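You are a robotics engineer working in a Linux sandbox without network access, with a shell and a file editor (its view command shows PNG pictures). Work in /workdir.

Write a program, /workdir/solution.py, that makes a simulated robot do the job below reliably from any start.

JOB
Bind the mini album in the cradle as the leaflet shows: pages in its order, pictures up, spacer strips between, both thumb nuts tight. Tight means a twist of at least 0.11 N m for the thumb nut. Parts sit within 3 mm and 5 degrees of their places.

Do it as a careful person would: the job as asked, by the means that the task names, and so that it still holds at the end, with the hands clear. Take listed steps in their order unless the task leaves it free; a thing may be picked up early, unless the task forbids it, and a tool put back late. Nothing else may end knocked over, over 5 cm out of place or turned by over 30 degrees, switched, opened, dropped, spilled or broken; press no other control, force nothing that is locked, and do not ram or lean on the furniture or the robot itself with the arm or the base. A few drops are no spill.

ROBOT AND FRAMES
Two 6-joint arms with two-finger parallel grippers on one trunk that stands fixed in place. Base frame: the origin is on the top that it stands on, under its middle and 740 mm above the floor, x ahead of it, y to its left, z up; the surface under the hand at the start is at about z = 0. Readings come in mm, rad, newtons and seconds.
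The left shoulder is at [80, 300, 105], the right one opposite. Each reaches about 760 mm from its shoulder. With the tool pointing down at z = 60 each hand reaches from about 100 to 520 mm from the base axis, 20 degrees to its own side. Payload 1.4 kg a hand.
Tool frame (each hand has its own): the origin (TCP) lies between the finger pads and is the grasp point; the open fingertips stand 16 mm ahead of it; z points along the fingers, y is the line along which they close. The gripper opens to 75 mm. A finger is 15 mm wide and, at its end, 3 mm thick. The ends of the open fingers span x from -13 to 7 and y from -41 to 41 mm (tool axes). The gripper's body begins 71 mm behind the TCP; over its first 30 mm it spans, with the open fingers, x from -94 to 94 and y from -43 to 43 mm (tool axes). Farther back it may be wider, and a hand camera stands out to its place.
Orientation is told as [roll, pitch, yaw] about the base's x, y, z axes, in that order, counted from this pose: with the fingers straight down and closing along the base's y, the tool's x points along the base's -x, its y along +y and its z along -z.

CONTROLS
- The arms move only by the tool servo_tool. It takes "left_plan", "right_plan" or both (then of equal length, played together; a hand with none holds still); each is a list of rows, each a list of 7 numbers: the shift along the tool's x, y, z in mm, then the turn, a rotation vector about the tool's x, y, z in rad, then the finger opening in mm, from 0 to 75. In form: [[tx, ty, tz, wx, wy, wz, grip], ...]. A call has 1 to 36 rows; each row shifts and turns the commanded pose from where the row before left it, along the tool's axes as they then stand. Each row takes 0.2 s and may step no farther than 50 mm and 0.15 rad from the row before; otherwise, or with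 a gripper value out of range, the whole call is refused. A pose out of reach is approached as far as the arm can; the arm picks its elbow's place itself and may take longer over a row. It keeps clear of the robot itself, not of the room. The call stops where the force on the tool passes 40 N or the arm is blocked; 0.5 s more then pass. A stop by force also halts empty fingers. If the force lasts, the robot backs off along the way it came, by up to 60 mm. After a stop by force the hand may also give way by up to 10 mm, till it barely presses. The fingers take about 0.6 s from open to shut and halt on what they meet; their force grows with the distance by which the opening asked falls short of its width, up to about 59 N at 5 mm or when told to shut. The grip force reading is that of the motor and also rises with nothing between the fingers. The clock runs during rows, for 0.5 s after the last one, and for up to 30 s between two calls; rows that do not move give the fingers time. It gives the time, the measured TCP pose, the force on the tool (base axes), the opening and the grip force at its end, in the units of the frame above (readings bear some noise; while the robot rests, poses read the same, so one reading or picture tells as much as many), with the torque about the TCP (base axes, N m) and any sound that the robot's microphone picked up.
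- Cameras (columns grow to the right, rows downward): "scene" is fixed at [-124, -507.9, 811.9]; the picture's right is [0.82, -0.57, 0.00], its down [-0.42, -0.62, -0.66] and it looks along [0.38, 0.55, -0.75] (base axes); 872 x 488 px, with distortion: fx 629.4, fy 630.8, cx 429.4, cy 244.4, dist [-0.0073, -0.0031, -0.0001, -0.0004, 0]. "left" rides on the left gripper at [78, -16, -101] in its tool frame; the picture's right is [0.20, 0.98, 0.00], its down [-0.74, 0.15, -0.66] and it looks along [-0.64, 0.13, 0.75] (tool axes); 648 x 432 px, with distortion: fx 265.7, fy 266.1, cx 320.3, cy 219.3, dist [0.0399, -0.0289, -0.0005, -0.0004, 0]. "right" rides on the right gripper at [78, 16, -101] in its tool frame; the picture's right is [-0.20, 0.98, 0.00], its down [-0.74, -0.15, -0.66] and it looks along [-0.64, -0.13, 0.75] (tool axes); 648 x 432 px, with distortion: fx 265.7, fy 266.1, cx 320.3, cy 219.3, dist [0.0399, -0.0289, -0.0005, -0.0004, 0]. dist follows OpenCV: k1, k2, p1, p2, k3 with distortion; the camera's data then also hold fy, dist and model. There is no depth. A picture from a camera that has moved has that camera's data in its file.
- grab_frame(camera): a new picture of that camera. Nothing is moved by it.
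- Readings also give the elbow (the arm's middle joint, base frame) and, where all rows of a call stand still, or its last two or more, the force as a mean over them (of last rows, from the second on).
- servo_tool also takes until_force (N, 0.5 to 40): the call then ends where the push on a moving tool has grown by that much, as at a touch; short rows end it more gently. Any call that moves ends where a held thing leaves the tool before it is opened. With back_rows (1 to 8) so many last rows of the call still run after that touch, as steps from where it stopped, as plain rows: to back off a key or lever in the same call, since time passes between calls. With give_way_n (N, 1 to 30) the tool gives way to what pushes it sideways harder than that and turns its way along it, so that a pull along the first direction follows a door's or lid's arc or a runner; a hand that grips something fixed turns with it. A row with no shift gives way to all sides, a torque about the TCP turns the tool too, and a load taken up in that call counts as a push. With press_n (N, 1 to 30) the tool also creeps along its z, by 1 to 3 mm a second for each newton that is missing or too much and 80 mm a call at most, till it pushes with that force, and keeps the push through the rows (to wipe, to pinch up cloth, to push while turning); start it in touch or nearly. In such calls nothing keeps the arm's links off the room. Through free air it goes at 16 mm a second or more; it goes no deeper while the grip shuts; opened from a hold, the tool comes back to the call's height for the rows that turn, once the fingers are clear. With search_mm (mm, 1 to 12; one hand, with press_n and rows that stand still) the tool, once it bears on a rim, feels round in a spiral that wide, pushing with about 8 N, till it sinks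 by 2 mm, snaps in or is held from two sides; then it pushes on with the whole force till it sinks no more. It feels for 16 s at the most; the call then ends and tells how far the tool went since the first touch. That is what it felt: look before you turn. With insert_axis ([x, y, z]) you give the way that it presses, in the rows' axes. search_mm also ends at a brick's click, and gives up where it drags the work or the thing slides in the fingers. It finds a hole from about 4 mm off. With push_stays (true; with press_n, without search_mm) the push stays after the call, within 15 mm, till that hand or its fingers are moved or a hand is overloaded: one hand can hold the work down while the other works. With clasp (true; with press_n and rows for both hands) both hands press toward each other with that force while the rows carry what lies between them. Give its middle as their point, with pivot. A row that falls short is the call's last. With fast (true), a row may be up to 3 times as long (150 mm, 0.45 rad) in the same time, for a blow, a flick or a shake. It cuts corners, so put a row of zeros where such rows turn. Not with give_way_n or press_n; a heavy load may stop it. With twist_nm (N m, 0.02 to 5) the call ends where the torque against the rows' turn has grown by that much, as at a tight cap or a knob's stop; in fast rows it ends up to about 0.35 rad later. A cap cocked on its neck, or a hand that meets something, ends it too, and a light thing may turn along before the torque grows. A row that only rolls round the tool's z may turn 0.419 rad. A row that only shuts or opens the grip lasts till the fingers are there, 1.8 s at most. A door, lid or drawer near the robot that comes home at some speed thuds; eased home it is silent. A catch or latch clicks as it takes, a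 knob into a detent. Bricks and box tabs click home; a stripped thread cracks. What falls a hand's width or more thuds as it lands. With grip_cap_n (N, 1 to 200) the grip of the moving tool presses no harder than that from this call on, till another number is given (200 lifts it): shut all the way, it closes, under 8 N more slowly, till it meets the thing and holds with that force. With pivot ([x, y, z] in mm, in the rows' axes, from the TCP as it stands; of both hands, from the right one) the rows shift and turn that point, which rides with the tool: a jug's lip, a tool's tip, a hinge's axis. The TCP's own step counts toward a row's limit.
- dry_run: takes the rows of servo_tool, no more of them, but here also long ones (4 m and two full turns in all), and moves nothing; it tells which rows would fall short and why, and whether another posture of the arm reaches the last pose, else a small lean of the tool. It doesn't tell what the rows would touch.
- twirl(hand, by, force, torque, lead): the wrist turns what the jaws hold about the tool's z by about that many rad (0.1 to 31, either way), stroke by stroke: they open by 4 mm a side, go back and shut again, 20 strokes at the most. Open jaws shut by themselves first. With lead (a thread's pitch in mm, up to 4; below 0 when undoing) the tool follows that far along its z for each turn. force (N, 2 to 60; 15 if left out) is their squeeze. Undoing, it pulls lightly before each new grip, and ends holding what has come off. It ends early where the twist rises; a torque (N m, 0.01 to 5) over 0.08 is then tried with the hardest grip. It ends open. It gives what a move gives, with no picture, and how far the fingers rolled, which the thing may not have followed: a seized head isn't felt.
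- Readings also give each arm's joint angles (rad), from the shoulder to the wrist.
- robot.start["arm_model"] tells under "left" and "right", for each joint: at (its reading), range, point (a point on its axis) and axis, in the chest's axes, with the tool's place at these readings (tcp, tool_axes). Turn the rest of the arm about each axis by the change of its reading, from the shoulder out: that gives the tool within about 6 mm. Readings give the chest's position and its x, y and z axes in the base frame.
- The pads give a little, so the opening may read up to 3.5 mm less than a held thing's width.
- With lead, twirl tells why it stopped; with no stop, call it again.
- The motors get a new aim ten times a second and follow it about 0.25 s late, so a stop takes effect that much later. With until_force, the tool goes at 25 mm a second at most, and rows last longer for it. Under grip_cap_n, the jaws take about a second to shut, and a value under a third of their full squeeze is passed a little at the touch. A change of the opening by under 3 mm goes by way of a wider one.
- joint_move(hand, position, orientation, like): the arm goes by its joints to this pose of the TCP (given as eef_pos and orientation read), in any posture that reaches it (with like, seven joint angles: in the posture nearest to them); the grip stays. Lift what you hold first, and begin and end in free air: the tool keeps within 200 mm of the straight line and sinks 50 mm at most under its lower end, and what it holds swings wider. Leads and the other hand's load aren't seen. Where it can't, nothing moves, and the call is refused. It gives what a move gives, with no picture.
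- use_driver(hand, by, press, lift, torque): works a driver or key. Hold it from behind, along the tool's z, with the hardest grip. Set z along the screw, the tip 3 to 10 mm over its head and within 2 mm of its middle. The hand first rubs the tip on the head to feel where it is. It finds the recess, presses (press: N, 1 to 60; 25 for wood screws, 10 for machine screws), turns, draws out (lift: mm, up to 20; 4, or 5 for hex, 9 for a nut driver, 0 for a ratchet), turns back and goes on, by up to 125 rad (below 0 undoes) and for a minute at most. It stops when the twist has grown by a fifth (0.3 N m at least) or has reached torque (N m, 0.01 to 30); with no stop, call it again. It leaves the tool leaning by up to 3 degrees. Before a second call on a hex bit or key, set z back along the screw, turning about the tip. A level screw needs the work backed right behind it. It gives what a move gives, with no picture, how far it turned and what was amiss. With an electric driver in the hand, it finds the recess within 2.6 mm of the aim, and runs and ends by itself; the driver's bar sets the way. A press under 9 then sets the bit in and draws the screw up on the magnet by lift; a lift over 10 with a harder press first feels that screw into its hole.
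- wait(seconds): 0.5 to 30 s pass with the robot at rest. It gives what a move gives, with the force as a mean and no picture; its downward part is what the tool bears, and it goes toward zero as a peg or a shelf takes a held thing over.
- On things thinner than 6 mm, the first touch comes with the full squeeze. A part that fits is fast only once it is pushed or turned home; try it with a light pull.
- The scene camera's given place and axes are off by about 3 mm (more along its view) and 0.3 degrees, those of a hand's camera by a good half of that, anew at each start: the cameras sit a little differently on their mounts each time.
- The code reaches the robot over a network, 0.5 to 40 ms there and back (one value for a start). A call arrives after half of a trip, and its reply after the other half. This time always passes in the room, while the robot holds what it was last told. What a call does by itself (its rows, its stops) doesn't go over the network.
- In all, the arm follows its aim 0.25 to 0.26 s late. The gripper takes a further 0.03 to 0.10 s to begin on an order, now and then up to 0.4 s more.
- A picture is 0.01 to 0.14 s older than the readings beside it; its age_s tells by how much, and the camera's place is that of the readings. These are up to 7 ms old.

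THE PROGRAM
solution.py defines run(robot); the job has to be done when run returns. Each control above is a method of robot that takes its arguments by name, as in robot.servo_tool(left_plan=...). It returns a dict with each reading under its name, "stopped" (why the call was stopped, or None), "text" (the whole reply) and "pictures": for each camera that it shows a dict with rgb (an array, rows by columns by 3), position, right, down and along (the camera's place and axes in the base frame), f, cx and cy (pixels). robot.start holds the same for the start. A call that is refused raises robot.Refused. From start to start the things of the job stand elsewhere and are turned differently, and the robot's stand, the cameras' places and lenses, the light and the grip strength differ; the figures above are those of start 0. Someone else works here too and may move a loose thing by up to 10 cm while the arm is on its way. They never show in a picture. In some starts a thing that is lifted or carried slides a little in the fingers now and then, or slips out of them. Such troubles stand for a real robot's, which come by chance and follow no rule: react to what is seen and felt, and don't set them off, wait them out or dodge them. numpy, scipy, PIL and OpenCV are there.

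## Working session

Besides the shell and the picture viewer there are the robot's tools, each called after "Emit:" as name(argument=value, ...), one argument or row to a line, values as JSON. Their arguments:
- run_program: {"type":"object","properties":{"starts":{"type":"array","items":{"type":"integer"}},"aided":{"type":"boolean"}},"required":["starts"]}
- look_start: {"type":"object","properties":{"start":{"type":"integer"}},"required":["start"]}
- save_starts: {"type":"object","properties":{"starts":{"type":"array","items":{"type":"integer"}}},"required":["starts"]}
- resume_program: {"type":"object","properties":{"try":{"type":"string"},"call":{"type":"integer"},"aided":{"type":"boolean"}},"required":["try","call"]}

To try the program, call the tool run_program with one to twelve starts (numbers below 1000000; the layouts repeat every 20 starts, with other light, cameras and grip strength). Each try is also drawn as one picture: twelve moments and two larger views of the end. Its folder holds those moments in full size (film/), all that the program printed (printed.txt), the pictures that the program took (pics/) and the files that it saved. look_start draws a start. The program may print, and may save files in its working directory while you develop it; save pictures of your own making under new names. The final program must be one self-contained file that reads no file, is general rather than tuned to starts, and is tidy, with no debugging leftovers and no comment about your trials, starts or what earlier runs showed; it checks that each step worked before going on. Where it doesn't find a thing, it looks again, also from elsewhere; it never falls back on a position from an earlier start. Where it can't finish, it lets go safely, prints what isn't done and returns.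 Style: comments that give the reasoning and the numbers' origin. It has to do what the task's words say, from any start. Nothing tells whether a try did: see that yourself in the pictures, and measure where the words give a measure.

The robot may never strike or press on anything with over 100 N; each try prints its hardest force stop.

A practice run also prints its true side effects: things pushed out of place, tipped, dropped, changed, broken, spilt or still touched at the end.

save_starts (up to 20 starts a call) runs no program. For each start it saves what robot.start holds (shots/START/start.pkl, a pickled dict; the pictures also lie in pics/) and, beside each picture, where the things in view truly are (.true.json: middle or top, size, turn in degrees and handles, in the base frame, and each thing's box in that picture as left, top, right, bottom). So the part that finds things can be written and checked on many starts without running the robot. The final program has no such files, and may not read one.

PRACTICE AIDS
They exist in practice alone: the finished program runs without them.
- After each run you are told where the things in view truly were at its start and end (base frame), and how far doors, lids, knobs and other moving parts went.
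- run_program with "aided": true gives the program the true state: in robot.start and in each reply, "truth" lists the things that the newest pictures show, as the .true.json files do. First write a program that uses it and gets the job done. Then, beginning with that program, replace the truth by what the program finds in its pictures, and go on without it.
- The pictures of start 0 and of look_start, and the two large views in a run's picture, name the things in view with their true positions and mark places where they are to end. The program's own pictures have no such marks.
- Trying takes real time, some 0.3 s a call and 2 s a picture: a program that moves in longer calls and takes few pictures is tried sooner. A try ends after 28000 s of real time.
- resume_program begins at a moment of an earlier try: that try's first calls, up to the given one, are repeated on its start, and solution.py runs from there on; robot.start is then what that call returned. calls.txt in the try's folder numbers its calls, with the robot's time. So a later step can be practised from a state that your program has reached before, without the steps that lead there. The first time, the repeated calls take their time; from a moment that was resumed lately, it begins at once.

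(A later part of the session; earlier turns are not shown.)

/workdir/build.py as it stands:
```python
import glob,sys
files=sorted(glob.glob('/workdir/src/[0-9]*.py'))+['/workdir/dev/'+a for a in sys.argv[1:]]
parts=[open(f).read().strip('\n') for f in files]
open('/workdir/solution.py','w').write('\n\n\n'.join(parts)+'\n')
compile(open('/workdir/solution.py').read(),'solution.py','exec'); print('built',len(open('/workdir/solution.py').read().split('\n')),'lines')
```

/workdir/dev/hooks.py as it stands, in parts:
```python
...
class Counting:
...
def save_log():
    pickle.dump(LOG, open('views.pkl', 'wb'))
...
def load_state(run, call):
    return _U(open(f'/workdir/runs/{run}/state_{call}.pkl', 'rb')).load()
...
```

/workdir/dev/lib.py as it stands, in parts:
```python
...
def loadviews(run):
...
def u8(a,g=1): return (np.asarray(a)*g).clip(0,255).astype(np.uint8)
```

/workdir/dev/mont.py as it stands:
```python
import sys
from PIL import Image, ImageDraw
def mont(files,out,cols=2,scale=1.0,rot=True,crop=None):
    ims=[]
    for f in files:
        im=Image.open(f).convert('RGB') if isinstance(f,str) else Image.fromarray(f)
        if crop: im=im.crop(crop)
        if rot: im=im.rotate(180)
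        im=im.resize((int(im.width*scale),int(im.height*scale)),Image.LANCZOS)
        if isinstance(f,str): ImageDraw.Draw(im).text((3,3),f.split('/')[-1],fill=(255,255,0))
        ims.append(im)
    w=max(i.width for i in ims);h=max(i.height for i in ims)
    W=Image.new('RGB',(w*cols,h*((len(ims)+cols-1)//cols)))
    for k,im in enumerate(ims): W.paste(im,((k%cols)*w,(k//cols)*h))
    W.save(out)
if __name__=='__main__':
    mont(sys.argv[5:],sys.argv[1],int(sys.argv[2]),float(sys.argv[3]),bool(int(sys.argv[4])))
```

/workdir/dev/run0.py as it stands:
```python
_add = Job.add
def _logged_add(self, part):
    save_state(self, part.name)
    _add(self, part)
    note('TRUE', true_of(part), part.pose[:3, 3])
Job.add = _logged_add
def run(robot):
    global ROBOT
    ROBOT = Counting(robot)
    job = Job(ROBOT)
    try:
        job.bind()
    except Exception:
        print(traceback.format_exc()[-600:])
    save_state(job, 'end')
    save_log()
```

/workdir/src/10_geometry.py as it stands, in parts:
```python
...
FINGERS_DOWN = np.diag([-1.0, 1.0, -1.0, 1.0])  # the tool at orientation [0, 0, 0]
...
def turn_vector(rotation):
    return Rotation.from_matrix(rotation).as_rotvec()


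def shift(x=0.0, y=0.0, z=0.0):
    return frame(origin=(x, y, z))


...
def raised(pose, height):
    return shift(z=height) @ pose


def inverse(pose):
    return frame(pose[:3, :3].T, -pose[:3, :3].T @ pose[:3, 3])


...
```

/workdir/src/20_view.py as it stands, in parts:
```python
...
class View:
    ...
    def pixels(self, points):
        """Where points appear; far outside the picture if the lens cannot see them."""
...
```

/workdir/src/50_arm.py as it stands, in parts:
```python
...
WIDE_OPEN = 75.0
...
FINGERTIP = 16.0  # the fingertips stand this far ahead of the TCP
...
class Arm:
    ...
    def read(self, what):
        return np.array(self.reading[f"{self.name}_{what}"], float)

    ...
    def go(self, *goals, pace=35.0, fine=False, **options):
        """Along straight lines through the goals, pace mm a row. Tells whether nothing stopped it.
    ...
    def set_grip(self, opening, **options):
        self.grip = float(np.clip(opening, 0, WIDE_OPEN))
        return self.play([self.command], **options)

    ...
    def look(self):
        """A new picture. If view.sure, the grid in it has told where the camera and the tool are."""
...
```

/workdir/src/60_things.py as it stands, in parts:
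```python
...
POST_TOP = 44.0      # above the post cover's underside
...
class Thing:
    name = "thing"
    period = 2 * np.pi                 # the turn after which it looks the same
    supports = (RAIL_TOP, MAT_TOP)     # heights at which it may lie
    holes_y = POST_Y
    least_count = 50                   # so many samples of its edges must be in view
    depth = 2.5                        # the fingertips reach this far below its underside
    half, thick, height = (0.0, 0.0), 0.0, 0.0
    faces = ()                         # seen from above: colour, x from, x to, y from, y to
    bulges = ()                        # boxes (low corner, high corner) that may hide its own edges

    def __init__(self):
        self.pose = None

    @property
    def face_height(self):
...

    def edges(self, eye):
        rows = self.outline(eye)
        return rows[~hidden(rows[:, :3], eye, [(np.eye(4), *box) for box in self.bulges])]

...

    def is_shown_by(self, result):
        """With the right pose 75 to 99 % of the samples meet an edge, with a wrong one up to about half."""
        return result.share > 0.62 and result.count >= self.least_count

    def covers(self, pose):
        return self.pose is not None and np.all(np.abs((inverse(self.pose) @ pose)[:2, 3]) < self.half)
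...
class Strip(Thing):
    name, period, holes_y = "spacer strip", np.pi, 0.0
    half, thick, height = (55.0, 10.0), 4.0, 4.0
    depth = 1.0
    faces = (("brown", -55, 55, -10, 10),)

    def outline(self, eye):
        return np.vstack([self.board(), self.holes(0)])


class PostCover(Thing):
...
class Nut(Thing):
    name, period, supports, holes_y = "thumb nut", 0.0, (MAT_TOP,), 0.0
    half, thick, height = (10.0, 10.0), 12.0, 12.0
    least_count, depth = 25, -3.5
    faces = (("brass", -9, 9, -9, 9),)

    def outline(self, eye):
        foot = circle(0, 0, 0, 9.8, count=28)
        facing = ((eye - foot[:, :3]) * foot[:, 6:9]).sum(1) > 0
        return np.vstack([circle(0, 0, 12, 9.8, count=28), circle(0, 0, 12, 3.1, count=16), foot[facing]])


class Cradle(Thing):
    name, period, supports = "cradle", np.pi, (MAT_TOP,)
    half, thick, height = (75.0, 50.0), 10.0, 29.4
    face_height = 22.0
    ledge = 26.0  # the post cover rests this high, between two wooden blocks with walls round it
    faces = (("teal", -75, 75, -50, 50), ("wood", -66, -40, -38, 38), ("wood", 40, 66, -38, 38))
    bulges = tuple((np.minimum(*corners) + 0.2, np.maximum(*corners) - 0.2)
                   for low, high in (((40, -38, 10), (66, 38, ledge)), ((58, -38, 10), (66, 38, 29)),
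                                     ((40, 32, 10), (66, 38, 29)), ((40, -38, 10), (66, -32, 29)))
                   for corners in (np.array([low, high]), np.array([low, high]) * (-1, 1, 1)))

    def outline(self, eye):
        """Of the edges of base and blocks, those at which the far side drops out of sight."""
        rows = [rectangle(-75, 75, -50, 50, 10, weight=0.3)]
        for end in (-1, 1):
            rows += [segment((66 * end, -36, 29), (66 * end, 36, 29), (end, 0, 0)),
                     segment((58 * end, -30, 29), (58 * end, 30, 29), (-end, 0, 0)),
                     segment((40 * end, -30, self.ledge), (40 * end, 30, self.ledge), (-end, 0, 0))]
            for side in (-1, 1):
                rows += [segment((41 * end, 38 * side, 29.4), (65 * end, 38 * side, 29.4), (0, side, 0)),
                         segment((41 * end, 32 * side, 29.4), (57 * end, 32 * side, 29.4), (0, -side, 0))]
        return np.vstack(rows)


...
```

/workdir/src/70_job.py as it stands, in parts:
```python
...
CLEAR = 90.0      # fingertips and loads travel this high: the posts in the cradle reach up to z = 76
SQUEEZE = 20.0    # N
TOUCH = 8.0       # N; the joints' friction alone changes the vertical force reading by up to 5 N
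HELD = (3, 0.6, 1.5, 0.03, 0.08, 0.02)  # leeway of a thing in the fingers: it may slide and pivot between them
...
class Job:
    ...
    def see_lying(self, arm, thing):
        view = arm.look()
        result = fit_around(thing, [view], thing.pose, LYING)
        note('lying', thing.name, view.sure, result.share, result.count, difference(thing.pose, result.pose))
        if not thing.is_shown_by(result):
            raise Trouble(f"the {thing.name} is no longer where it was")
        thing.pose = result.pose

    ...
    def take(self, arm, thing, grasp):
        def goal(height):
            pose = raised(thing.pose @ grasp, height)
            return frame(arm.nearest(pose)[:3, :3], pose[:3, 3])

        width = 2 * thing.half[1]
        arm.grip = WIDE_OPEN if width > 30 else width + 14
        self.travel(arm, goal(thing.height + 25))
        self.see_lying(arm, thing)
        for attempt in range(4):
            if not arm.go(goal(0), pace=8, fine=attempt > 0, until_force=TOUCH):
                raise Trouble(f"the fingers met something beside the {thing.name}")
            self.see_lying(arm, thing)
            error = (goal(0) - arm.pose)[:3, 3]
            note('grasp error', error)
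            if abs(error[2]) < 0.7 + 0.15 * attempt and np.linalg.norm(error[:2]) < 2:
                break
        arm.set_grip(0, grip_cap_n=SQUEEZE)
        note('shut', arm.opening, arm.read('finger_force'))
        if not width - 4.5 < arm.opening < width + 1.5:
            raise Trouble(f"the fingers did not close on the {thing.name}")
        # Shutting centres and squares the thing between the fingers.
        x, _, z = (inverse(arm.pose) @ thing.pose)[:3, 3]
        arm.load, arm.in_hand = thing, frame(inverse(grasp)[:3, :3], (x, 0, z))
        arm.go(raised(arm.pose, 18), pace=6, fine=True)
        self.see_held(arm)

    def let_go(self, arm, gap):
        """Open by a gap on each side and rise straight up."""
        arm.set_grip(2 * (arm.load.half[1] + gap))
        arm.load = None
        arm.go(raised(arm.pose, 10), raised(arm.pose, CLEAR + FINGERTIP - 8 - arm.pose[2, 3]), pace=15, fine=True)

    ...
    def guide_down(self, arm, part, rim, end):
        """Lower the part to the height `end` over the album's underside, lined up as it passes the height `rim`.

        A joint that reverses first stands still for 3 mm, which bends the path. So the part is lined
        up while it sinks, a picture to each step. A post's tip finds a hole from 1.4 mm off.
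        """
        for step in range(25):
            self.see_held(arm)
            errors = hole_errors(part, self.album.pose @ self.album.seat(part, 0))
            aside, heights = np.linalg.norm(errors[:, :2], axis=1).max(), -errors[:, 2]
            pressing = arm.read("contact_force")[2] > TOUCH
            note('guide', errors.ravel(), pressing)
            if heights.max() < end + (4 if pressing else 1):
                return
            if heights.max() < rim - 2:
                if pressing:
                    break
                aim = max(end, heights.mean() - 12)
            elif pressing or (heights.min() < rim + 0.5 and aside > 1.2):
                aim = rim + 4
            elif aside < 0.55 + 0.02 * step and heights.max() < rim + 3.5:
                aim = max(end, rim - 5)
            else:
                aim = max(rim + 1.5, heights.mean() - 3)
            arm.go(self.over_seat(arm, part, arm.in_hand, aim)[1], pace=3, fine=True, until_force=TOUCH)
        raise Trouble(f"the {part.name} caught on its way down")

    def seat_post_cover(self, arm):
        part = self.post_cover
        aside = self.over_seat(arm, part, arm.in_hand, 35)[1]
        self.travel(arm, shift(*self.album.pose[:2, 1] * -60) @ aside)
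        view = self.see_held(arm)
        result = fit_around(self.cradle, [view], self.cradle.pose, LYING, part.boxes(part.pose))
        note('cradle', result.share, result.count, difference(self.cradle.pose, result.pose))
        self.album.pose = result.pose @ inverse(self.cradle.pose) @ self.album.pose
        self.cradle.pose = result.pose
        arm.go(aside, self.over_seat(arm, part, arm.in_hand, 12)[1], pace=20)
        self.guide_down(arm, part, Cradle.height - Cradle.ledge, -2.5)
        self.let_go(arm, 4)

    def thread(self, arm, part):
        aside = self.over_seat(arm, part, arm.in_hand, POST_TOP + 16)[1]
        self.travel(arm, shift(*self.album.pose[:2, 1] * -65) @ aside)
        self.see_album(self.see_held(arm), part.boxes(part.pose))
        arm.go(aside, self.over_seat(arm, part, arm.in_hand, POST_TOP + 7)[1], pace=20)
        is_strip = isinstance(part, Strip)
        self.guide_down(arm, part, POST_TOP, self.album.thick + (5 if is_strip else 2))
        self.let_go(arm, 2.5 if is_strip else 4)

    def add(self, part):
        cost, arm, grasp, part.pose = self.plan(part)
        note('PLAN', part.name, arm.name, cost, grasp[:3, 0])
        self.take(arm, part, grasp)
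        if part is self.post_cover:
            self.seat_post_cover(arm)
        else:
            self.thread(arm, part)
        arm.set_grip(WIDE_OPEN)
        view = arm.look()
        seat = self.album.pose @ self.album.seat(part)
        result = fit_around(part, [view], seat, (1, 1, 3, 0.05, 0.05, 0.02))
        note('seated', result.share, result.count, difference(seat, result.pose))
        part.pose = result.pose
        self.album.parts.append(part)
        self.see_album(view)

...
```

```bash
cd /workdir; for s in 2 6; do grep -v "held\|lying" runs/012_start$s/notes.txt | cut -c1-200 | head -70; done
```

```text
#10 c20 30s ('red', 'green', 'yellow', 'blue') []
#10 c20 30s album option 89.98 0.54
#10 c20 30s album option -90.02 0.02
#10 c20 30s STATE 20 post cover
#10 c20 30s PLAN post cover right 0.00 [ 1. -0. 0.]
#12 c25 41s grasp error [ 0.36 -0.49 -2.17]
#13 c27 42s grasp error [ 0.19 -0.46 0.65]
#13 c28 44s shut 59.20 17.9
#14 c31 49s STATE 31 end
#10 c20 31s ('red', 'green', 'yellow', 'blue') []
#10 c20 31s album option 89.90 0.00
#10 c20 31s album option -90.10 0.00
#10 c20 31s STATE 20 post cover
#10 c20 31s PLAN post cover right 0.00 [ 1. -0. 0.]
#12 c25 41s grasp error [ 0.06 0.62 -0.99]
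#13 c27 42s grasp error [-0.17 0.61 -0.27]
#13 c28 43s shut 59.30 15.8
#15 c32 49s cradle 0.72 186 [ 0.03 0.24 -0.03 0. -0.06 -0.08]
#16 c34 51s guide [ 0.66 -0.29 -13.5 0.65 -0.29 -13.15] False
#16 c35 52s STOP servo_tool stopped in row 2 (right hand): the force on the tool changed by as much as was asked; the commanded pose now lies on the row's line, as far along as the tool got
#17 c36 52s guide [ 0.39 -0.67 -9.67 0.45 -0.67 -9.77] False
#18 c38 53s guide [ 0.65 -0.04 -7.67 0.7 -0.04 -8. ] False
#19 c40 54s guide [-0.18 1.57 -3.43 -0.01 1.57 -3.69] False
#20 c42 55s guide [-1.11 -1.34 -6.5 -1.23 -1.34 -5.99] False
#21 c44 56s guide [-0.32 0.28 -5.38 -0.46 0.28 -5.5 ] False
#22 c46 57s guide [-0.07 0.81 -0.54 -0.16 0.81 -0.32] False
#23 c48 58s guide [-0.15 0.63 1.94 -0.29 0.63 1.45] False
#23 c49 60s STOP servo_tool stopped in row 1 (right hand): the force on the tool changed by as much as was asked; the commanded pose now lies on the row's line, as far along as the tool got
#24 c50 60s guide [-0.15 0.67 1.59 -0.24 0.67 1.13] False
#25 c52 60s guide [-0.07 0.73 1.93 -0.04 0.73 1.29] False
#25 c53 62s STOP servo_tool stopped in row 1 (right hand): the force on the tool changed by as much as was asked; the commanded pose now lies on the row's line, as far along as the tool got
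#26 c54 62s guide [-0.02 0.7 1.81 -0.04 0.7 1.25] False
#26 c55 63s STOP servo_tool stopped in row 1 (right hand): the force on the tool changed by as much as was asked; the commanded pose now lies on the row's line, as far along as the tool got
#27 c56 63s guide [-0.1 0.64 1.81 -0.11 0.64 1.37] False
#28 c58 64s guide [-0.05 0.64 1.84 -0.1 0.64 1.37] False
#28 c59 65s STOP servo_tool stopped in row 1 (right hand): the force on the tool changed by as much as was asked; the commanded pose now lies on the row's line, as far along as the tool got
#29 c60 65s guide [-0.15 0.62 1.79 -0.13 0.62 1.36] False
#30 c62 66s guide [-0.25 0.59 1.63 -0.2 0.59 1.28] False
#30 c63 67s STOP servo_tool stopped in row 1 (right hand): the force on the tool changed by as much as was asked; the commanded pose now lies on the row's line, as far along as the tool got
#31 c64 67s guide [-0.27 0.56 1.64 -0.22 0.56 1.31] False
#31 c65 68s STOP servo_tool stopped in row 1 (right hand): the force on the tool changed by as much as was asked; the commanded pose now lies on the row's line, as far along as the tool got
#32 c66 68s guide [-0.43 0.49 -0.35 -0.29 0.47 0.98] False
#33 c68 69s guide [-0.5 0.34 -0.28 -0.39 0.32 1.44] False
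#34 c70 70s guide [-0.52 0.64 0.36 -0.46 0.64 0.67] False
#35 c72 70s guide [-0.51 0.54 -0.36 -0.5 0.53 1. ] False
#36 c74 71s guide [-0.58 0.62 0.8 -0.51 0.62 0.6 ] True
#37 c78 75s seated 0.79 294 [ 0.48 0.07 -1.33 0.09 -0.47 -0.06]
#37 c78 75s album True 0.75 302 [ 0.45 -0.74 -0.02 0.02 -0.02 0.01]
#37 c78 75s TRUE ([231.0, 20.0, 54.0], -90.0, 0, [32.0, 76.0]) [228.93 21.74 32.64]
#37 c78 75s STATE 78 spacer strip
#37 c78 75s PLAN spacer strip right 0.00 [ 1. -0. 0.]
#39 c82 79s grasp error [-0.15 0.49 -1.29]
#40 c84 80s grasp error [ 0.3 -0.5 0.6]
#40 c85 82s shut 19.50 15.8
#42 c89 86s album True 0.82 206 [-0.78 0.17 -0.01 -0.03 0.01 -0.21]
#43 c91 88s guide [ 0.33 1.62 -50.97 0.6 1.61 -51.61] False
#44 c93 89s guide [ -0.64 -0.24 -48.55 -0.35 -0.24 -48.84] False
#44 c94 90s STOP servo_tool stopped in row 2 (right hand): the force on the tool changed by as much as was asked; the commanded pose now lies on the row's line, as far along as the tool got
#45 c95 90s guide [ -0.42 0.34 -45.51 -0.42 0.34 -45.28] False
#46 c97 91s guide [ 0.26 0.16 -40.19 0.21 0.16 -40.54] False
#46 c98 93s STOP servo_tool stopped in row 4 (right hand): the force on the tool changed by as much as was asked; the commanded pose now lies on the row's line, as far along as the tool got
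#47 c99 93s guide [ 0.78 -0.12 -31.67 0.41 -0.13 -30.46] False
#48 c101 95s guide [ 1.07 0.45 -20. 0.71 0.45 -20.78] False
#48 c102 96s STOP servo_tool stopped in row 5 (right hand): the force on the tool changed by as much as was asked; the commanded pose now lies on the row's line, as far along as the tool got
#49 c103 96s guide [ 0.37 -1.13 -7.16 0.51 -1.13 -7.54] False
#50 c107 100s seated 0.93 128 [-0.29 1.11 -0.56 -0.98 -0.3 -0.11]
#50 c107 100s album True 0.76 341 [-0.1 -0.24 -0.03 0.02 -0.07 0.22]
#50 c107 100s TRUE ([249.0, 21.0, 37.0], -90.0, 0, [35.0, 39.0]) [246.83 22.08 36.4 ]
#50 c107 100s STATE 107 red page
#50 c107 100s PLAN red page left 0.00 [-1. 0. 0.]
#52 c112 107s grasp error [-0.87 -1.18 -0.89]
#53 c114 108s grasp error [-0.86 -1.09 0.66]
#53 c115 110s shut 57.60 16.6
#55 c119 114s album True 0.69 254 [-0.79 1.25 -0.02 -0.02 0.01 0.22]
#56 c121 116s guide [ 0.67 -0.85 -51.78 0.04 -0.85 -51.51] False
#57 c123 117s guide [ 0.13 -0.86 -47.48 -0.36 -0.86 -47.34] False
#58 c125 118s guide [ -0.84 -0.69 -45.55 -0.84 -0.69 -45.42] False
#59 c127 119s guide [ -0.35 -0.26 -45.41 -0.19 -0.26 -45.34] False
#60 c129 120s guide [ -0.73 0.48 -40.69 -0.6 0.48 -40.4 ] False
```

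```bash
cd /workdir; tail -7 runs/012_start2/notes.txt | cut -c1-200; tail -4 runs/012_start2/calls.txt; grep -n "held" runs/012_start6/notes.txt | awk '{printf "%s ", $0; print ""}' | sed -n '1,4p;26,40p' | cut -c1-150; cd dev; python - <<'E'
from lib import *
for r in ('007_start0','008_start0','011_start0','012_start2','012_start6'):
    V=loadviews(r)
    for v in V[13:16]:
        if getattr(v,'in_hand',None) is not None: print(r,v.index,v.in_hand[:3,3],v.tool[:3,3], np.degrees(turn_vector(v.in_hand[:3,:3]@FINGERS_DOWN[:3,:3])))
E
```

```text
#12 c25 41s grasp error [ 0.36 -0.49 -2.17]
#13 c27 42s lying post cover True 0.90 276 [ 0. -0.02 0.05 0.03 -0.02 -0.01]
#13 c27 42s grasp error [ 0.19 -0.46 0.65]
#13 c28 44s shut 59.20 17.9
#14 c30 45s held post cover True 0.92 239 [-0.54 0.03 -0.26 0.02 -0.14 -0.08] 59.20 [-0.5 -0.5 -2.6]
#14 c31 49s STOP servo_tool stopped in row 17 (right hand): the held thing left the tool; the commanded pose is now the measured one
#14 c31 49s STATE 31 end
28 43.7 s servo_tool
29 45.0 s servo_tool
30 45.0 s grab_frame
31 49.4 s servo_tool
12:#14 c30 45s held post cover True 0.91 236 [ 0.16 0.07 -0.77 -0.22 -0.21 0.04] 59.30 [ 1.1 0.2 -2.9] 
13:#15 c32 49s held post cover True 0.94 236 [ 0.13 0. 0.09 0.06 -0.01 -0.05] 59.30 [ 0.6 -0.2 2.6] 
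15:#16 c34 51s held post cover True 0.91 236 [-0.01 0.02 -0.13 0.04 -0.16 -0.02] 59.30 [-0.1 0.4 1.6] 
18:#17 c36 52s held post cover True 0.92 236 [ 0.06 0.02 -0.05 -0.06 0.09 0.06] 59.30 [0.9 1.4 0. ] 
78:#43 c91 88s held spacer strip True 0.94 80 [ 0.48 0.05 -0.7 0.03 0.4 0.07] 19.50 [2.9 5. 1.2] 
80:#44 c93 89s held spacer strip True 0.93 80 [-0. 0.01 -0.09 -0.09 0.1 0.02] 19.50 [0.7 1.6 1.1] 
83:#45 c95 90s held spacer strip True 0.97 80 [ 0.35 0.05 -0.23 -0.09 -0.17 -0.03] 19.50 [-2.7 -4.6 -1.1] 
85:#46 c97 91s held spacer strip True 0.96 79 [-0.07 0. -0.07 -0.34 0.36 0.07] 19.50 [-0.3 -2.4 0.5] 
88:#47 c99 93s held spacer strip True 0.82 80 [ 0.02 0.12 -0.53 0.08 -1.12 -0.22] 19.50 [-1.5 -2.5 -1.9] 
90:#48 c101 95s held spacer strip True 0.85 80 [ 0.16 -0.06 0.29 -0.16 0.86 0.12] 19.50 [-3. -4.9 -2. ] 
93:#49 c103 96s held spacer strip True 0.81 81 [-0.31 -0.01 0.37 -0.1 0.08 -0.01] 19.50 [-1.6 -1.8 -1.6] 
106:#54 c117 111s held red page True 0.92 204 [-0.4 -0.03 0.02 0.73 0.01 0.59] 57.60 [-0.3 0. -2.9] 
107:#55 c119 114s held red page True 0.94 204 [-0.01 -0.02 0.12 0.32 -0.12 0.02] 57.60 [-2.2 4.7 -1.9] 
109:#56 c121 116s held red page True 0.93 204 [-0.07 0.01 0.01 -0.24 0.2 -0.01] 57.60 [-0.4 -0.4 1.5] 
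111:#57 c123 117s held red page True 0.91 204 [-0.01 0. -0.01 0.04 -0.1 -0.03] 57.60 [ 0.9 -1.3 0.6] 
113:#58 c125 118s held red page True 0.91 204 [ 0.01 0.01 -0.02 0. 0.01 -0.02] 57.60 [ 1.4 -1.6 2.1] 
115:#59 c127 119s held red page True 0.89 204 [-0.06 -0. 0.1 0.11 -0.05 0. ] 57.60 [-0.6 2.3 -1. ] 
117:#60 c129 120s held red page True 0.88 204 [ 0.08 0.02 -0.1 -0.34 0.18 -0.01] 57.60 [0.7 0.1 1.4] 
119:#61 c131 121s held red page True 0.89 204 [-0.08 -0.03 0.05 0.29 -0.2 0.07] 57.60 [ 1.3 -3.2 0.9] 
008_start0 13 [ 0.67  0.   12.59] [ 224.12 -292.72   50.04] [  0.   0. 180.]
008_start0 14 [ 0.41  0.01 12.52] [171.86  21.67  81.74] [ -0.17  -0.6  179.95]
008_start0 15 [ 0.56  0.   12.41] [228.42  22.16  52.98] [ -0.06  -0.72 179.95]
011_start0 13 [ 0.48  0.   12.97] [ 223.25 -293.01   49.78] [  0.   0. 180.]
012_start2 14 [ 0.85  0.   12.55] [ 222.77 -393.42   48.74] [  0.   0. 180.]
012_start6 14 [-0.64  0.   13.28] [ 223.16 -293.88   49.91] [  0.   0. 180.]
012_start6 15 [-0.47  0.07 12.51] [168.09  19.41  81.56] [   0.32   -0.35 -179.96]
```

```bash
cd /workdir; cat > dev/resume0.py <<'E'
SQUEEZE = 45.0
PostCover.depth = 7.0
def run(robot):
    global ROBOT
    ROBOT = Counting(robot, 20)
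    job = load_state('012_start2', 20)
    try:
        job.add(job.post_cover)
    except Exception:
        print(traceback.format_exc()[-200:])
    save_log()
E
python build.py hooks.py resume0.py
```

```text
built 1393 lines
```

Emit:
resume_program(
  try="012_start2",
  call=20,
  aided=true,
)

```text
start 2: the program ran to its end; ended at 35 s after 3 calls; force stops 0; side effects: none; picture: runs/013_start2/film.png
truly, at the start (base frame, mm): binding cradle middle [230.0, -80.0, 23.0], turned -90.0 degrees; post cover middle [225.0, -395.0, 42.0], turned -90.0 degrees; spacer strip middle [182.0, -245.0, 22.0], turned -89.0 degrees; album page middle [335.0, 81.0, 23.0], turned -87.0 degrees; spacer strip middle [236.0, -245.0, 22.0], turned -92.0 degrees; album page middle [225.0, 231.0, 23.0], turned -89.0 degrees; spacer strip middle [290.0, -245.0, 22.0], turned -90.0 degrees; album page middle [335.0, 231.0, 23.0], turned -91.0 degrees; spacer strip middle [344.0, -245.0, 22.0], turned -88.0 degrees; album page middle [225.0, 81.0, 23.0], turned -93.0 degrees; spacer strip middle [398.0, -245.0, 22.0], turned -91.0 degrees; patterned cover middle [335.0, -395.0, 22.0], turned -92.0 degrees; thumb nut middle [351.0, -28.0, 14.0], turned 14.0 degrees; thumb nut middle [367.0, -130.0, 14.0], turned -36.0 degrees; drying rest middle [290.0, -245.0, 14.0], turned -90.0 degrees; drying rest middle [280.0, 235.0, 14.0], turned -90.0 degrees
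truly, at the end (base frame, mm): binding cradle middle [230.0, -80.0, 23.0], turned -90.0 degrees; post cover middle [225.0, -395.0, 42.0], turned -90.0 degrees; spacer strip middle [182.0, -245.0, 22.0], turned -89.0 degrees; album page middle [335.0, 81.0, 23.0], turned -87.0 degrees; spacer strip middle [236.0, -245.0, 22.0], turned -92.0 degrees; album page middle [225.0, 231.0, 23.0], turned -89.0 degrees; spacer strip middle [290.0, -245.0, 22.0], turned -90.0 degrees; album page middle [335.0, 231.0, 23.0], turned -91.0 degrees; spacer strip middle [344.0, -245.0, 22.0], turned -88.0 degrees; album page middle [225.0, 81.0, 23.0], turned -93.0 degrees; spacer strip middle [398.0, -245.0, 22.0], turned -91.0 degrees; patterned cover middle [335.0, -395.0, 22.0], turned -92.0 degrees; thumb nut middle [351.0, -28.0, 14.0], turned 14.0 degrees; thumb nut middle [367.0, -130.0, 14.0], turned -36.0 degrees; drying rest middle [280.0, -395.0, 14.0], turned -90.0 degrees; drying rest middle [280.0, 235.0, 14.0], turned -90.0 degrees
 2, 2))
  File "solution.py", line 430, in fit
    rows = edges(carry(inverse(pose), view.eye))
                                      ^^^^^^^^
AttributeError: 'NoneType' object has no attribute 'eye'
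```

```bash
cd /workdir; ls runs | tail -2; cat runs/013*/notes.txt | cut -c1-160 | head -20;  grep -v "held\|lying" runs/012_start6/notes.txt | cut -c1-120 | grep -v "guide\|STOP" | tail -42
```

```text
012_start6
013_start2
#-1 c20 0s PLAN post cover right 0.00 [ 1. -0. 0.]
#91 c202 188s grasp error [ 1.3 0.32 -0.64]
#91 c203 190s shut 19.30 16.4
#93 c207 194s album True 0.75 205 [-0.42 -1.21 -0.02 0.03 0.01 -0.42]
#115 c253 223s seated 0.93 128 [ 0.02 -0.15 -0.98 -0.74 -0.39 0.3 ]
#115 c253 223s album True 0.72 302 [ 0.38 -0.41 -0. 0.01 0.01 0.21]
#115 c253 223s TRUE ([249.0, 20.0, 50.0], -90.0, 1, [48.0, 52.0]) [246.87 20.86 48.68]
#115 c253 223s STATE 253 yellow page
#115 c253 223s PLAN yellow page left 0.00 [-1. 0. 0.]
#117 c258 230s grasp error [-0.57 -2.71 -1.47]
#118 c260 231s grasp error [ 0.53 -0.51 0.98]
#119 c262 231s grasp error [-1.13 -0.14 -0.08]
#119 c263 233s shut 57.40 16.4
#121 c267 239s album True 0.87 215 [-0.99 0.93 -0.03 -0.03 0. 0.49]
#142 c311 264s seated 0.92 246 [ 0.17 0.22 -1.63 0.06 -1.17 -0.1 ]
#142 c311 264s album True 0.81 290 [ 0.03 0.46 -0.02 0. 0.01 -0.21]
#142 c311 264s TRUE ([229.0, 16.0, 54.0], -90.0, 1, [51.0, 58.0]) [227.41 21.91 51.95]
#142 c311 264s STATE 311 spacer strip
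#142 c311 264s PLAN spacer strip right 0.00 [ 1. -0. 0.]
#144 c316 271s grasp error [-0.23 -0.27 -0.86]
#145 c318 272s grasp error [ 0.02 -0.66 0.32]
#145 c319 274s shut 19.60 16.5
#147 c323 278s album True 0.78 195 [-0.4 -1.14 -0.02 0.02 0. -0.53]
#154 c339 289s seated 0.94 128 [ 0.48 -0.59 -1.32 -0.29 -0.24 -0.02]
#154 c339 289s album True 0.66 287 [ 0.52 -0.36 -0.01 -0.01 0.02 0.24]
#154 c339 289s TRUE ([248.0, 20.0, 50.0], -90.0, 1, [48.0, 52.0]) [246.35 20.24 54.66]
#154 c339 289s STATE 339 blue page
#154 c339 289s PLAN blue page left 0.00 [-1. 0. 0.]
#156 c344 296s grasp error [-0.93 1.69 -0.14]
#156 c345 298s shut 57.70 15.8
#158 c349 302s album True 0.84 208 [-0.95 1.38 -0.03 -0.03 -0.01 0.59]
#173 c381 321s seated 0.94 246 [ 0.88 -0.11 -1.81 0.13 -1.67 -0.16]
#173 c381 321s album True 0.74 278 [ 0.68 0.13 -0. 0. 0.02 -0.39]
#173 c381 321s TRUE ([229.0, 16.0, 42.0], -90.0, 0, [38.0, 45.0]) [227.31 21.92 58.1 ]
#173 c381 321s STATE 381 spacer strip
#173 c381 321s PLAN spacer strip right 0.00 [ 1. -0. 0.]
#175 c386 328s grasp error [ 0.84 0.52 -1.36]
#176 c388 330s grasp error [-1.52 -0.86 -0.15]
#176 c389 332s shut 19.40 16.5
#178 c393 336s album True 0.72 200 [-0.76 -0.91 -0.01 0.02 -0.01 0.07]
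#186 c411 348s seated 0.90 128 [ 0.56 0.33 -0.39 -0.82 -0.18 0.07]
#186 c411 348s album True 0.59 283 [ 0.69 -0.78 -0.01 0.01 0.02 0.31]
#186 c411 348s STATE 411 end
```

```bash
cd /workdir; sed -i "s/ledge = 26.0 /ledge = 24.0 /" src/60_things.py; sed -i "/isinstance(obj, View): return '@none'/d" dev/hooks.py; sed -i "s/    job = load_state('012_start2', 20)/    job = load_state('012_start2', 20)\n    for a in job.arms: a.finger_views = [None] * 5/" dev/resume0.py; python build.py hooks.py resume0.py; grep -v "held\|lying" runs/012_start6/notes.txt | sed -n '/^#93 /,/^#142 /p' | cut -c1-90 | sed 's/STOP servo_tool stopped//' | cut -d' ' -f1,4-
```

```text
built 1393 lines
#93 album True 0.75 205 [-0.42 -1.21 -0.02 0.03 0.01 -0.42]
#94 guide [ 1.21 0.39 -47.51 1.4 0.39 -46.94] False
#94  in row 1 (right hand): the force on the tool changed
#95 guide [ 0.65 -0.92 -48.04 0.81 -0.93 -47.04] False
#95  in row 1 (right hand): the force on the tool changed
#96 guide [ 0.38 -1.38 -46.8 0.34 -1.38 -45.89] False
#97 guide [ 0.79 -0.16 -45.94 0.71 -0.16 -45.74] False
#98 guide [ -0.18 0.4 -46.28 -0.26 0.4 -46.25] False
#98  in row 3 (right hand): the force on the tool changed
#99 guide [ 0.4 1.47 -41.92 0.3 1.46 -42.7 ] False
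#100 guide [ -0.92 -1.17 -47.53 -0.95 -1.17 -47.48] False
#100  in row 1 (right hand): the force on the tool change
#101 guide [ -0.07 0.4 -45.28 -0.1 0.39 -45.58] False
#101  in row 3 (right hand): the force on the tool change
#102 guide [ -0.84 -1. -43.09 -0.85 -1. -42.89] False
#103 guide [ 0.26 -0.39 -46.68 0.33 -0.39 -46.61] False
#103  in row 3 (right hand): the force on the tool change
#104 guide [ 0.58 0.32 -44.54 0.67 0.32 -44.88] False
#104  in row 2 (right hand): the force on the tool change
#105 guide [ 0.88 0.89 -43.21 0.97 0.89 -43.96] False
#105  in row 2 (right hand): the force on the tool change
#106 guide [ -0.23 -0.82 -46.52 0.02 -0.83 -46.66] False
#106  in row 1 (right hand): the force on the tool change
#107 guide [ -0.04 -0.41 -46.96 -0.05 -0.41 -46.92] False
#107  in row 3 (right hand): the force on the tool change
#108 guide [ 0.13 0.83 -41.49 0.16 0.83 -42.08] False
#109 guide [ -0.63 -0.54 -44.52 -0.54 -0.54 -44.55] False
#109  in row 2 (right hand): the force on the tool change
#110 guide [ -0.07 0.5 -43.28 -0.01 0.5 -43.6 ] False
#110  in row 2 (right hand): the force on the tool change
#111 guide [ 0.12 0.7 -41.42 0.12 0.7 -41.9 ] False
#111  in row 3 (right hand): the force on the tool change
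#112 guide [ 0.32 0.95 -36.82 0.26 0.95 -37.12] False
#113 guide [ 0.29 0.08 -28.01 0.24 0.08 -28.08] False
#114 guide [ 0.07 -0.32 -21.13 0.03 -0.32 -20.9 ] False
#115 seated 0.93 128 [ 0.02 -0.15 -0.98 -0.74 -0.39 0.3 ]
#115 album True 0.72 302 [ 0.38 -0.41 -0. 0.01 0.01 0.21]
#115 TRUE ([249.0, 20.0, 50.0], -90.0, 1, [48.0, 52.0]) [246.87 20.86 48.68]
#115 STATE 253 yellow page
#115 PLAN yellow page left 0.00 [-1. 0. 0.]
#117 grasp error [-0.57 -2.71 -1.47]
#118 grasp error [ 0.53 -0.51 0.98]
#119 grasp error [-1.13 -0.14 -0.08]
#119 shut 57.40 16.4
#121 album True 0.87 215 [-0.99 0.93 -0.03 -0.03 0. 0.49]
#122 guide [ -0.29 -0.88 -50.15 -0.45 -0.88 -49.58] False
#123 guide [ -0.55 -0.19 -47.57 -0.76 -0.19 -47.25] False
#124 guide [ -0.64 -0.07 -45.78 -0.86 -0.07 -45.55] False
#125 guide [ 0.09 0.63 -45.27 0.24 0.63 -45.35] False
#126 guide [ 0.1 -0. -44.92 0.24 -0. -44.89] False
#126  in row 2 (left hand): the force on the tool changed
#127 guide [ 0.04 -0.66 -42.16 0.13 -0.67 -41.28] False
#128 guide [ 0.08 1.14 -43.85 0.19 1.14 -43.89] False
#129 guide [ 0.12 1. -45.03 0.11 1. -45.2 ] False
#130 guide [ -0.34 0.3 -46.07 -0.46 0.3 -46.27] False
#130  in row 3 (left hand): the force on the tool changed
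#131 guide [ 1.06 -3.04 -42.19 0.92 -3.04 -41.92] False
#132 guide [ -1.25 1.63 -47.64 -1.42 1.63 -48.04] False
#133 guide [ 0.42 -1.14 -45.17 0.43 -1.14 -44.81] False
#134 guide [ 0.08 -0.34 -45.26 0.14 -0.34 -45.4 ] False
#134  in row 3 (left hand): the force on the tool changed
#135 guide [ 0.21 -0.36 -42.09 0.26 -0.36 -41.5 ] False
#136 guide [ 0.16 -0.41 -42.08 0.2 -0.41 -41.44] False
#136  in row 1 (left hand): the force on the tool changed
#137 guide [ -0.08 -0.07 -42.18 -0.08 -0.08 -41.2 ] False
#138 guide [ -0.43 0.03 -38.91 -0.3 0.02 -37.85] False
#139 guide [ 0.03 0.68 -27.45 0.12 0.68 -27.54] False
#140 guide [ 0.01 0.16 -22.6 0.02 0.16 -23.08] False
#141 guide [ 0.05 -0.11 -22.05 -0.01 -0.11 -22.39] False
#142 seated 0.92 246 [ 0.17 0.22 -1.63 0.06 -1.17 -0.1 ]
```

Emit:
resume_program(
  try="012_start2",
  call=20,
  aided=true,
)

```text
start 2: the program ran to its end; ended at 57 s after 28 calls; force stops 0; side effects: none; picture: runs/014_start2/film.png
truly, at the start (base frame, mm): binding cradle middle [230.0, -80.0, 23.0], turned -90.0 degrees; post cover middle [225.0, -395.0, 42.0], turned -90.0 degrees; spacer strip middle [182.0, -245.0, 22.0], turned -89.0 degrees; album page middle [335.0, 81.0, 23.0], turned -87.0 degrees; spacer strip middle [236.0, -245.0, 22.0], turned -92.0 degrees; album page middle [225.0, 231.0, 23.0], turned -89.0 degrees; spacer strip middle [290.0, -245.0, 22.0], turned -90.0 degrees; album page middle [335.0, 231.0, 23.0], turned -91.0 degrees; spacer strip middle [344.0, -245.0, 22.0], turned -88.0 degrees; album page middle [225.0, 81.0, 23.0], turned -93.0 degrees; spacer strip middle [398.0, -245.0, 22.0], turned -91.0 degrees; patterned cover middle [335.0, -395.0, 22.0], turned -92.0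 degrees; thumb nut middle [351.0, -28.0, 14.0], turned 14.0 degrees; thumb nut middle [367.0, -130.0, 14.0], turned -36.0 degrees; drying rest middle [290.0, -245.0, 14.0], turned -90.0 degrees; drying rest middle [280.0, 235.0, 14.0], turned -90.0 degrees
truly, at the end (base frame, mm): binding cradle middle [230.0, -80.0, 23.0], turned -90.0 degrees; post cover middle [230.0, -79.0, 54.0], turned -90.0 degrees; spacer strip middle [182.0, -245.0, 22.0], turned -89.0 degrees; album page middle [335.0, 81.0, 23.0], turned -87.0 degrees; spacer strip middle [236.0, -245.0, 22.0], turned -92.0 degrees; album page middle [225.0, 231.0, 23.0], turned -89.0 degrees; spacer strip middle [290.0, -245.0, 22.0], turned -90.0 degrees; album page middle [335.0, 231.0, 23.0], turned -91.0 degrees; spacer strip middle [344.0, -245.0, 22.0], turned -88.0 degrees; album page middle [225.0, 81.0, 23.0], turned -93.0 degrees; spacer strip middle [398.0, -245.0, 22.0], turned -91.0 degrees; patterned cover middle [335.0, -395.0, 22.0], turned -92.0 degrees; thumb nut middle [351.0, -28.0, 14.0], turned 14.0 degrees; thumb nut middle [367.0, -130.0, 14.0], turned -36.0 degrees; project board middle [290.0, -80.0, 4.0], turned -90.0 degrees; drying rest middle [280.0, 235.0, 14.0], turned -90.0 degrees
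```

```bash
cd /workdir; cat runs/014*/notes.txt | cut -c1-160 | head -12
```

```text
#-1 c20 0s PLAN post cover right 0.00 [ 1. -0. 0.]
#0 c23 35s lying post cover True 0.93 294 [-0.24 0.13 -0.27 -0.06 -0.08 -0.03]
#1 c25 39s lying post cover True 0.88 274 [-0.04 -0.03 -0.06 0.02 -0.07 -0.01]
#1 c25 39s grasp error [-0.08 -0.67 -2.66]
#2 c27 40s lying post cover True 0.90 265 [-0.01 0. 0.01 -0.01 -0.06 0.02]
#2 c27 40s grasp error [ 0.83 -0.49 0.74]
#2 c28 41s shut 59.10 40.7
#3 c30 42s held post cover True 0.90 233 [ 0.48 0.02 -0.22 0.09 -0.16 0.02] 59.10 [ 0.3 0. -3.4]
#4 c32 47s held post cover True 0.93 234 [ 0.06 -0.01 1.92 0.99 -0.69 0.03] 59.10 [0.5 0.6 2.6]
#4 c32 47s cradle 0.88 187 [ 0.19 0.28 -0.26 -0.03 -0.07 -0.11]
#5 c34 48s held post cover True 0.94 235 [-0.18 -0. 0.13 -0.12 0.02 -0. ] 59.10 [ 0. -0.4 1.3]
#5 c34 48s guide [ -0.52 1.15 -10.71 -0.34 1.15 -11.16] False
```

```bash
cd /workdir/dev; python - <<'E'
from lib import *
V=loadviews('012_start6')
ims=[]
for k in (158,178,186):
    v=V[k]
    c=v.pixels(np.array([[240,21,70.]]))[0].astype(int)
    x0,y0=max(c[0]-90,0),max(c[1]-95,0)
    im=u8(v.rgb[y0:y0+190,x0:x0+150],1.3)[::-1,::-1]
    ims.append(cv2.resize(im,(450,570),interpolation=cv2.INTER_CUBIC))
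cv2.imwrite('/tmp/a.png',np.hstack(ims)[...,::-1])
E
```

```text
(no output)
```

View /tmp/a.png

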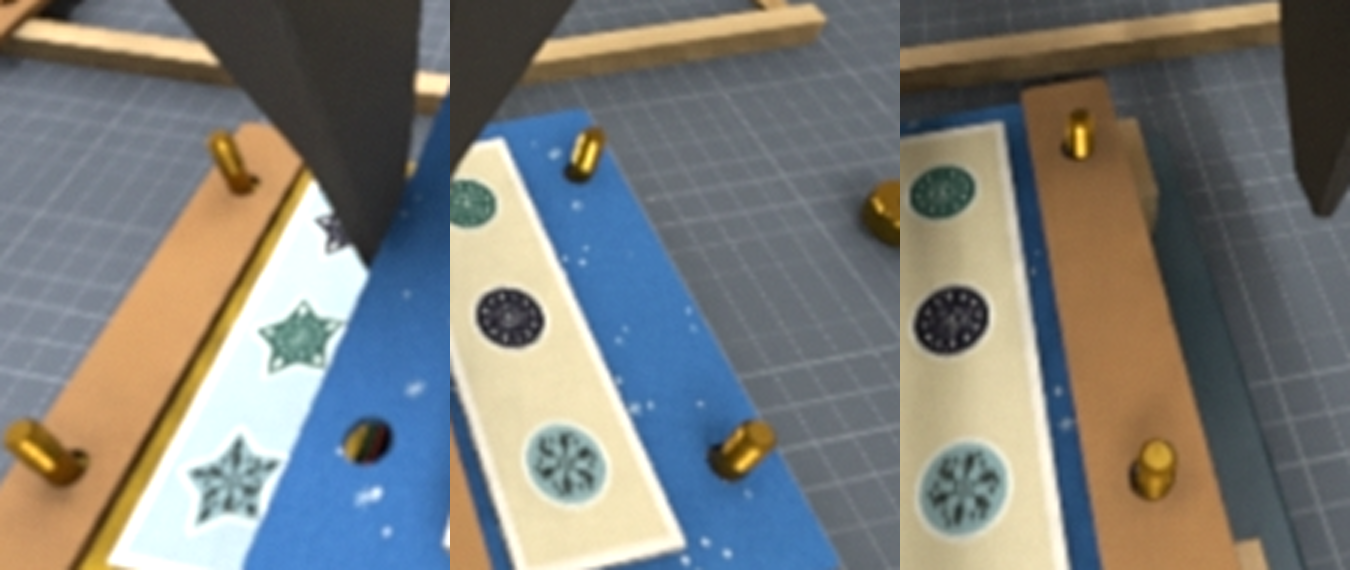

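```bash
cd /workdir; python - <<'E'
p='src/60_things.py'; s=open(p).read()
s=s.replace("    depth = 2.5                        # the fingertips reach this far below its underside\n","    depth = 7.0                        # the fingertips reach this far below it, so that it may slide a little\n")
s=s.replace("    depth = 1.0\n","")
s=s.replace("least_count, depth = 25, -3.5","least_count, depth = 25, -2.0")
s=s.replace("""    def edges(self, eye):
        \"\"\"The posts, and more""","""    def is_shown_by(self, result):
        return result.share > 0.5 and result.count >= self.least_count

    def edges(self, eye):
        \"\"\"The posts, and more""")
open(p,'w').write(s)
p='src/70_job.py'; s=open(p).read()
s=s.replace("TOUCH = 8.0  ","TOUCH = 8.0  ")
s=s.replace("SQUEEZE = 20.0 ","SQUEEZE = 30.0 ")
s=s.replace("arm.grip = WIDE_OPEN if width > 30 else width + 14","arm.grip = width + 13")
s=s.replace("fine=attempt > 0, until_force=TOUCH)","fine=attempt > 0, until_force=2 * TOUCH)")
s=s.replace("if abs(error[2]) < 0.7 + 0.15 * attempt and","if abs(error[2]) < 1.0 + 0.15 * attempt and")
s=s.replace("if heights.max() < rim - 2:","if heights.max() < rim - 1.2 and aside < 1.5:")
s=s.replace("pace=3, fine=True, until_force=TOUCH)","pace=3, fine=True, until_force=2.5 * TOUCH)")
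s=s.replace("Cradle.height - Cradle.ledge, -2.5)","Cradle.height - Cradle.ledge, 0)")
s=s.replace("""        is_strip = isinstance(part, Strip)
        self.guide_down(arm, part, POST_TOP, self.album.thick + (5 if is_strip else 2))
        self.let_go(arm, 2.5 if is_strip else 4)
""","""        below = (inverse(part.pose) @ arm.pose @ shift(z=FINGERTIP))[2, 3]
        self.guide_down(arm, part, POST_TOP, self.album.thick - below + (3.6 if isinstance(part, Strip) else 0.5))
        self.let_go(arm, 2.5)
""")
s=s.replace("        arm.set_grip(WIDE_OPEN)\n        view = arm.look()\n","        view = arm.look()\n")
s=s.replace("""        arm.go(raised(arm.pose, 10), raised""","""        arm.go(raised(arm.pose, 10), pace=10, fine=True)
        arm.grip = WIDE_OPEN
        arm.go(raised""")
open(p,'w').write(s)
E
grep -n "def let_go" -A8 src/70_job.py; python build.py hooks.py run0.py
```

```text
195:    def let_go(self, arm, gap):
196-        """Open by a gap on each side and rise straight up."""
197-        arm.set_grip(2 * (arm.load.half[1] + gap))
198-        arm.load = None
199-        arm.go(raised(arm.pose, 10), pace=10, fine=True)
200-        arm.grip = WIDE_OPEN
201-        arm.go(raised(arm.pose, CLEAR + FINGERTIP - 8 - arm.pose[2, 3]), pace=15, fine=True)
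202-
203-    # -- stacking --
built 1400 lines
```

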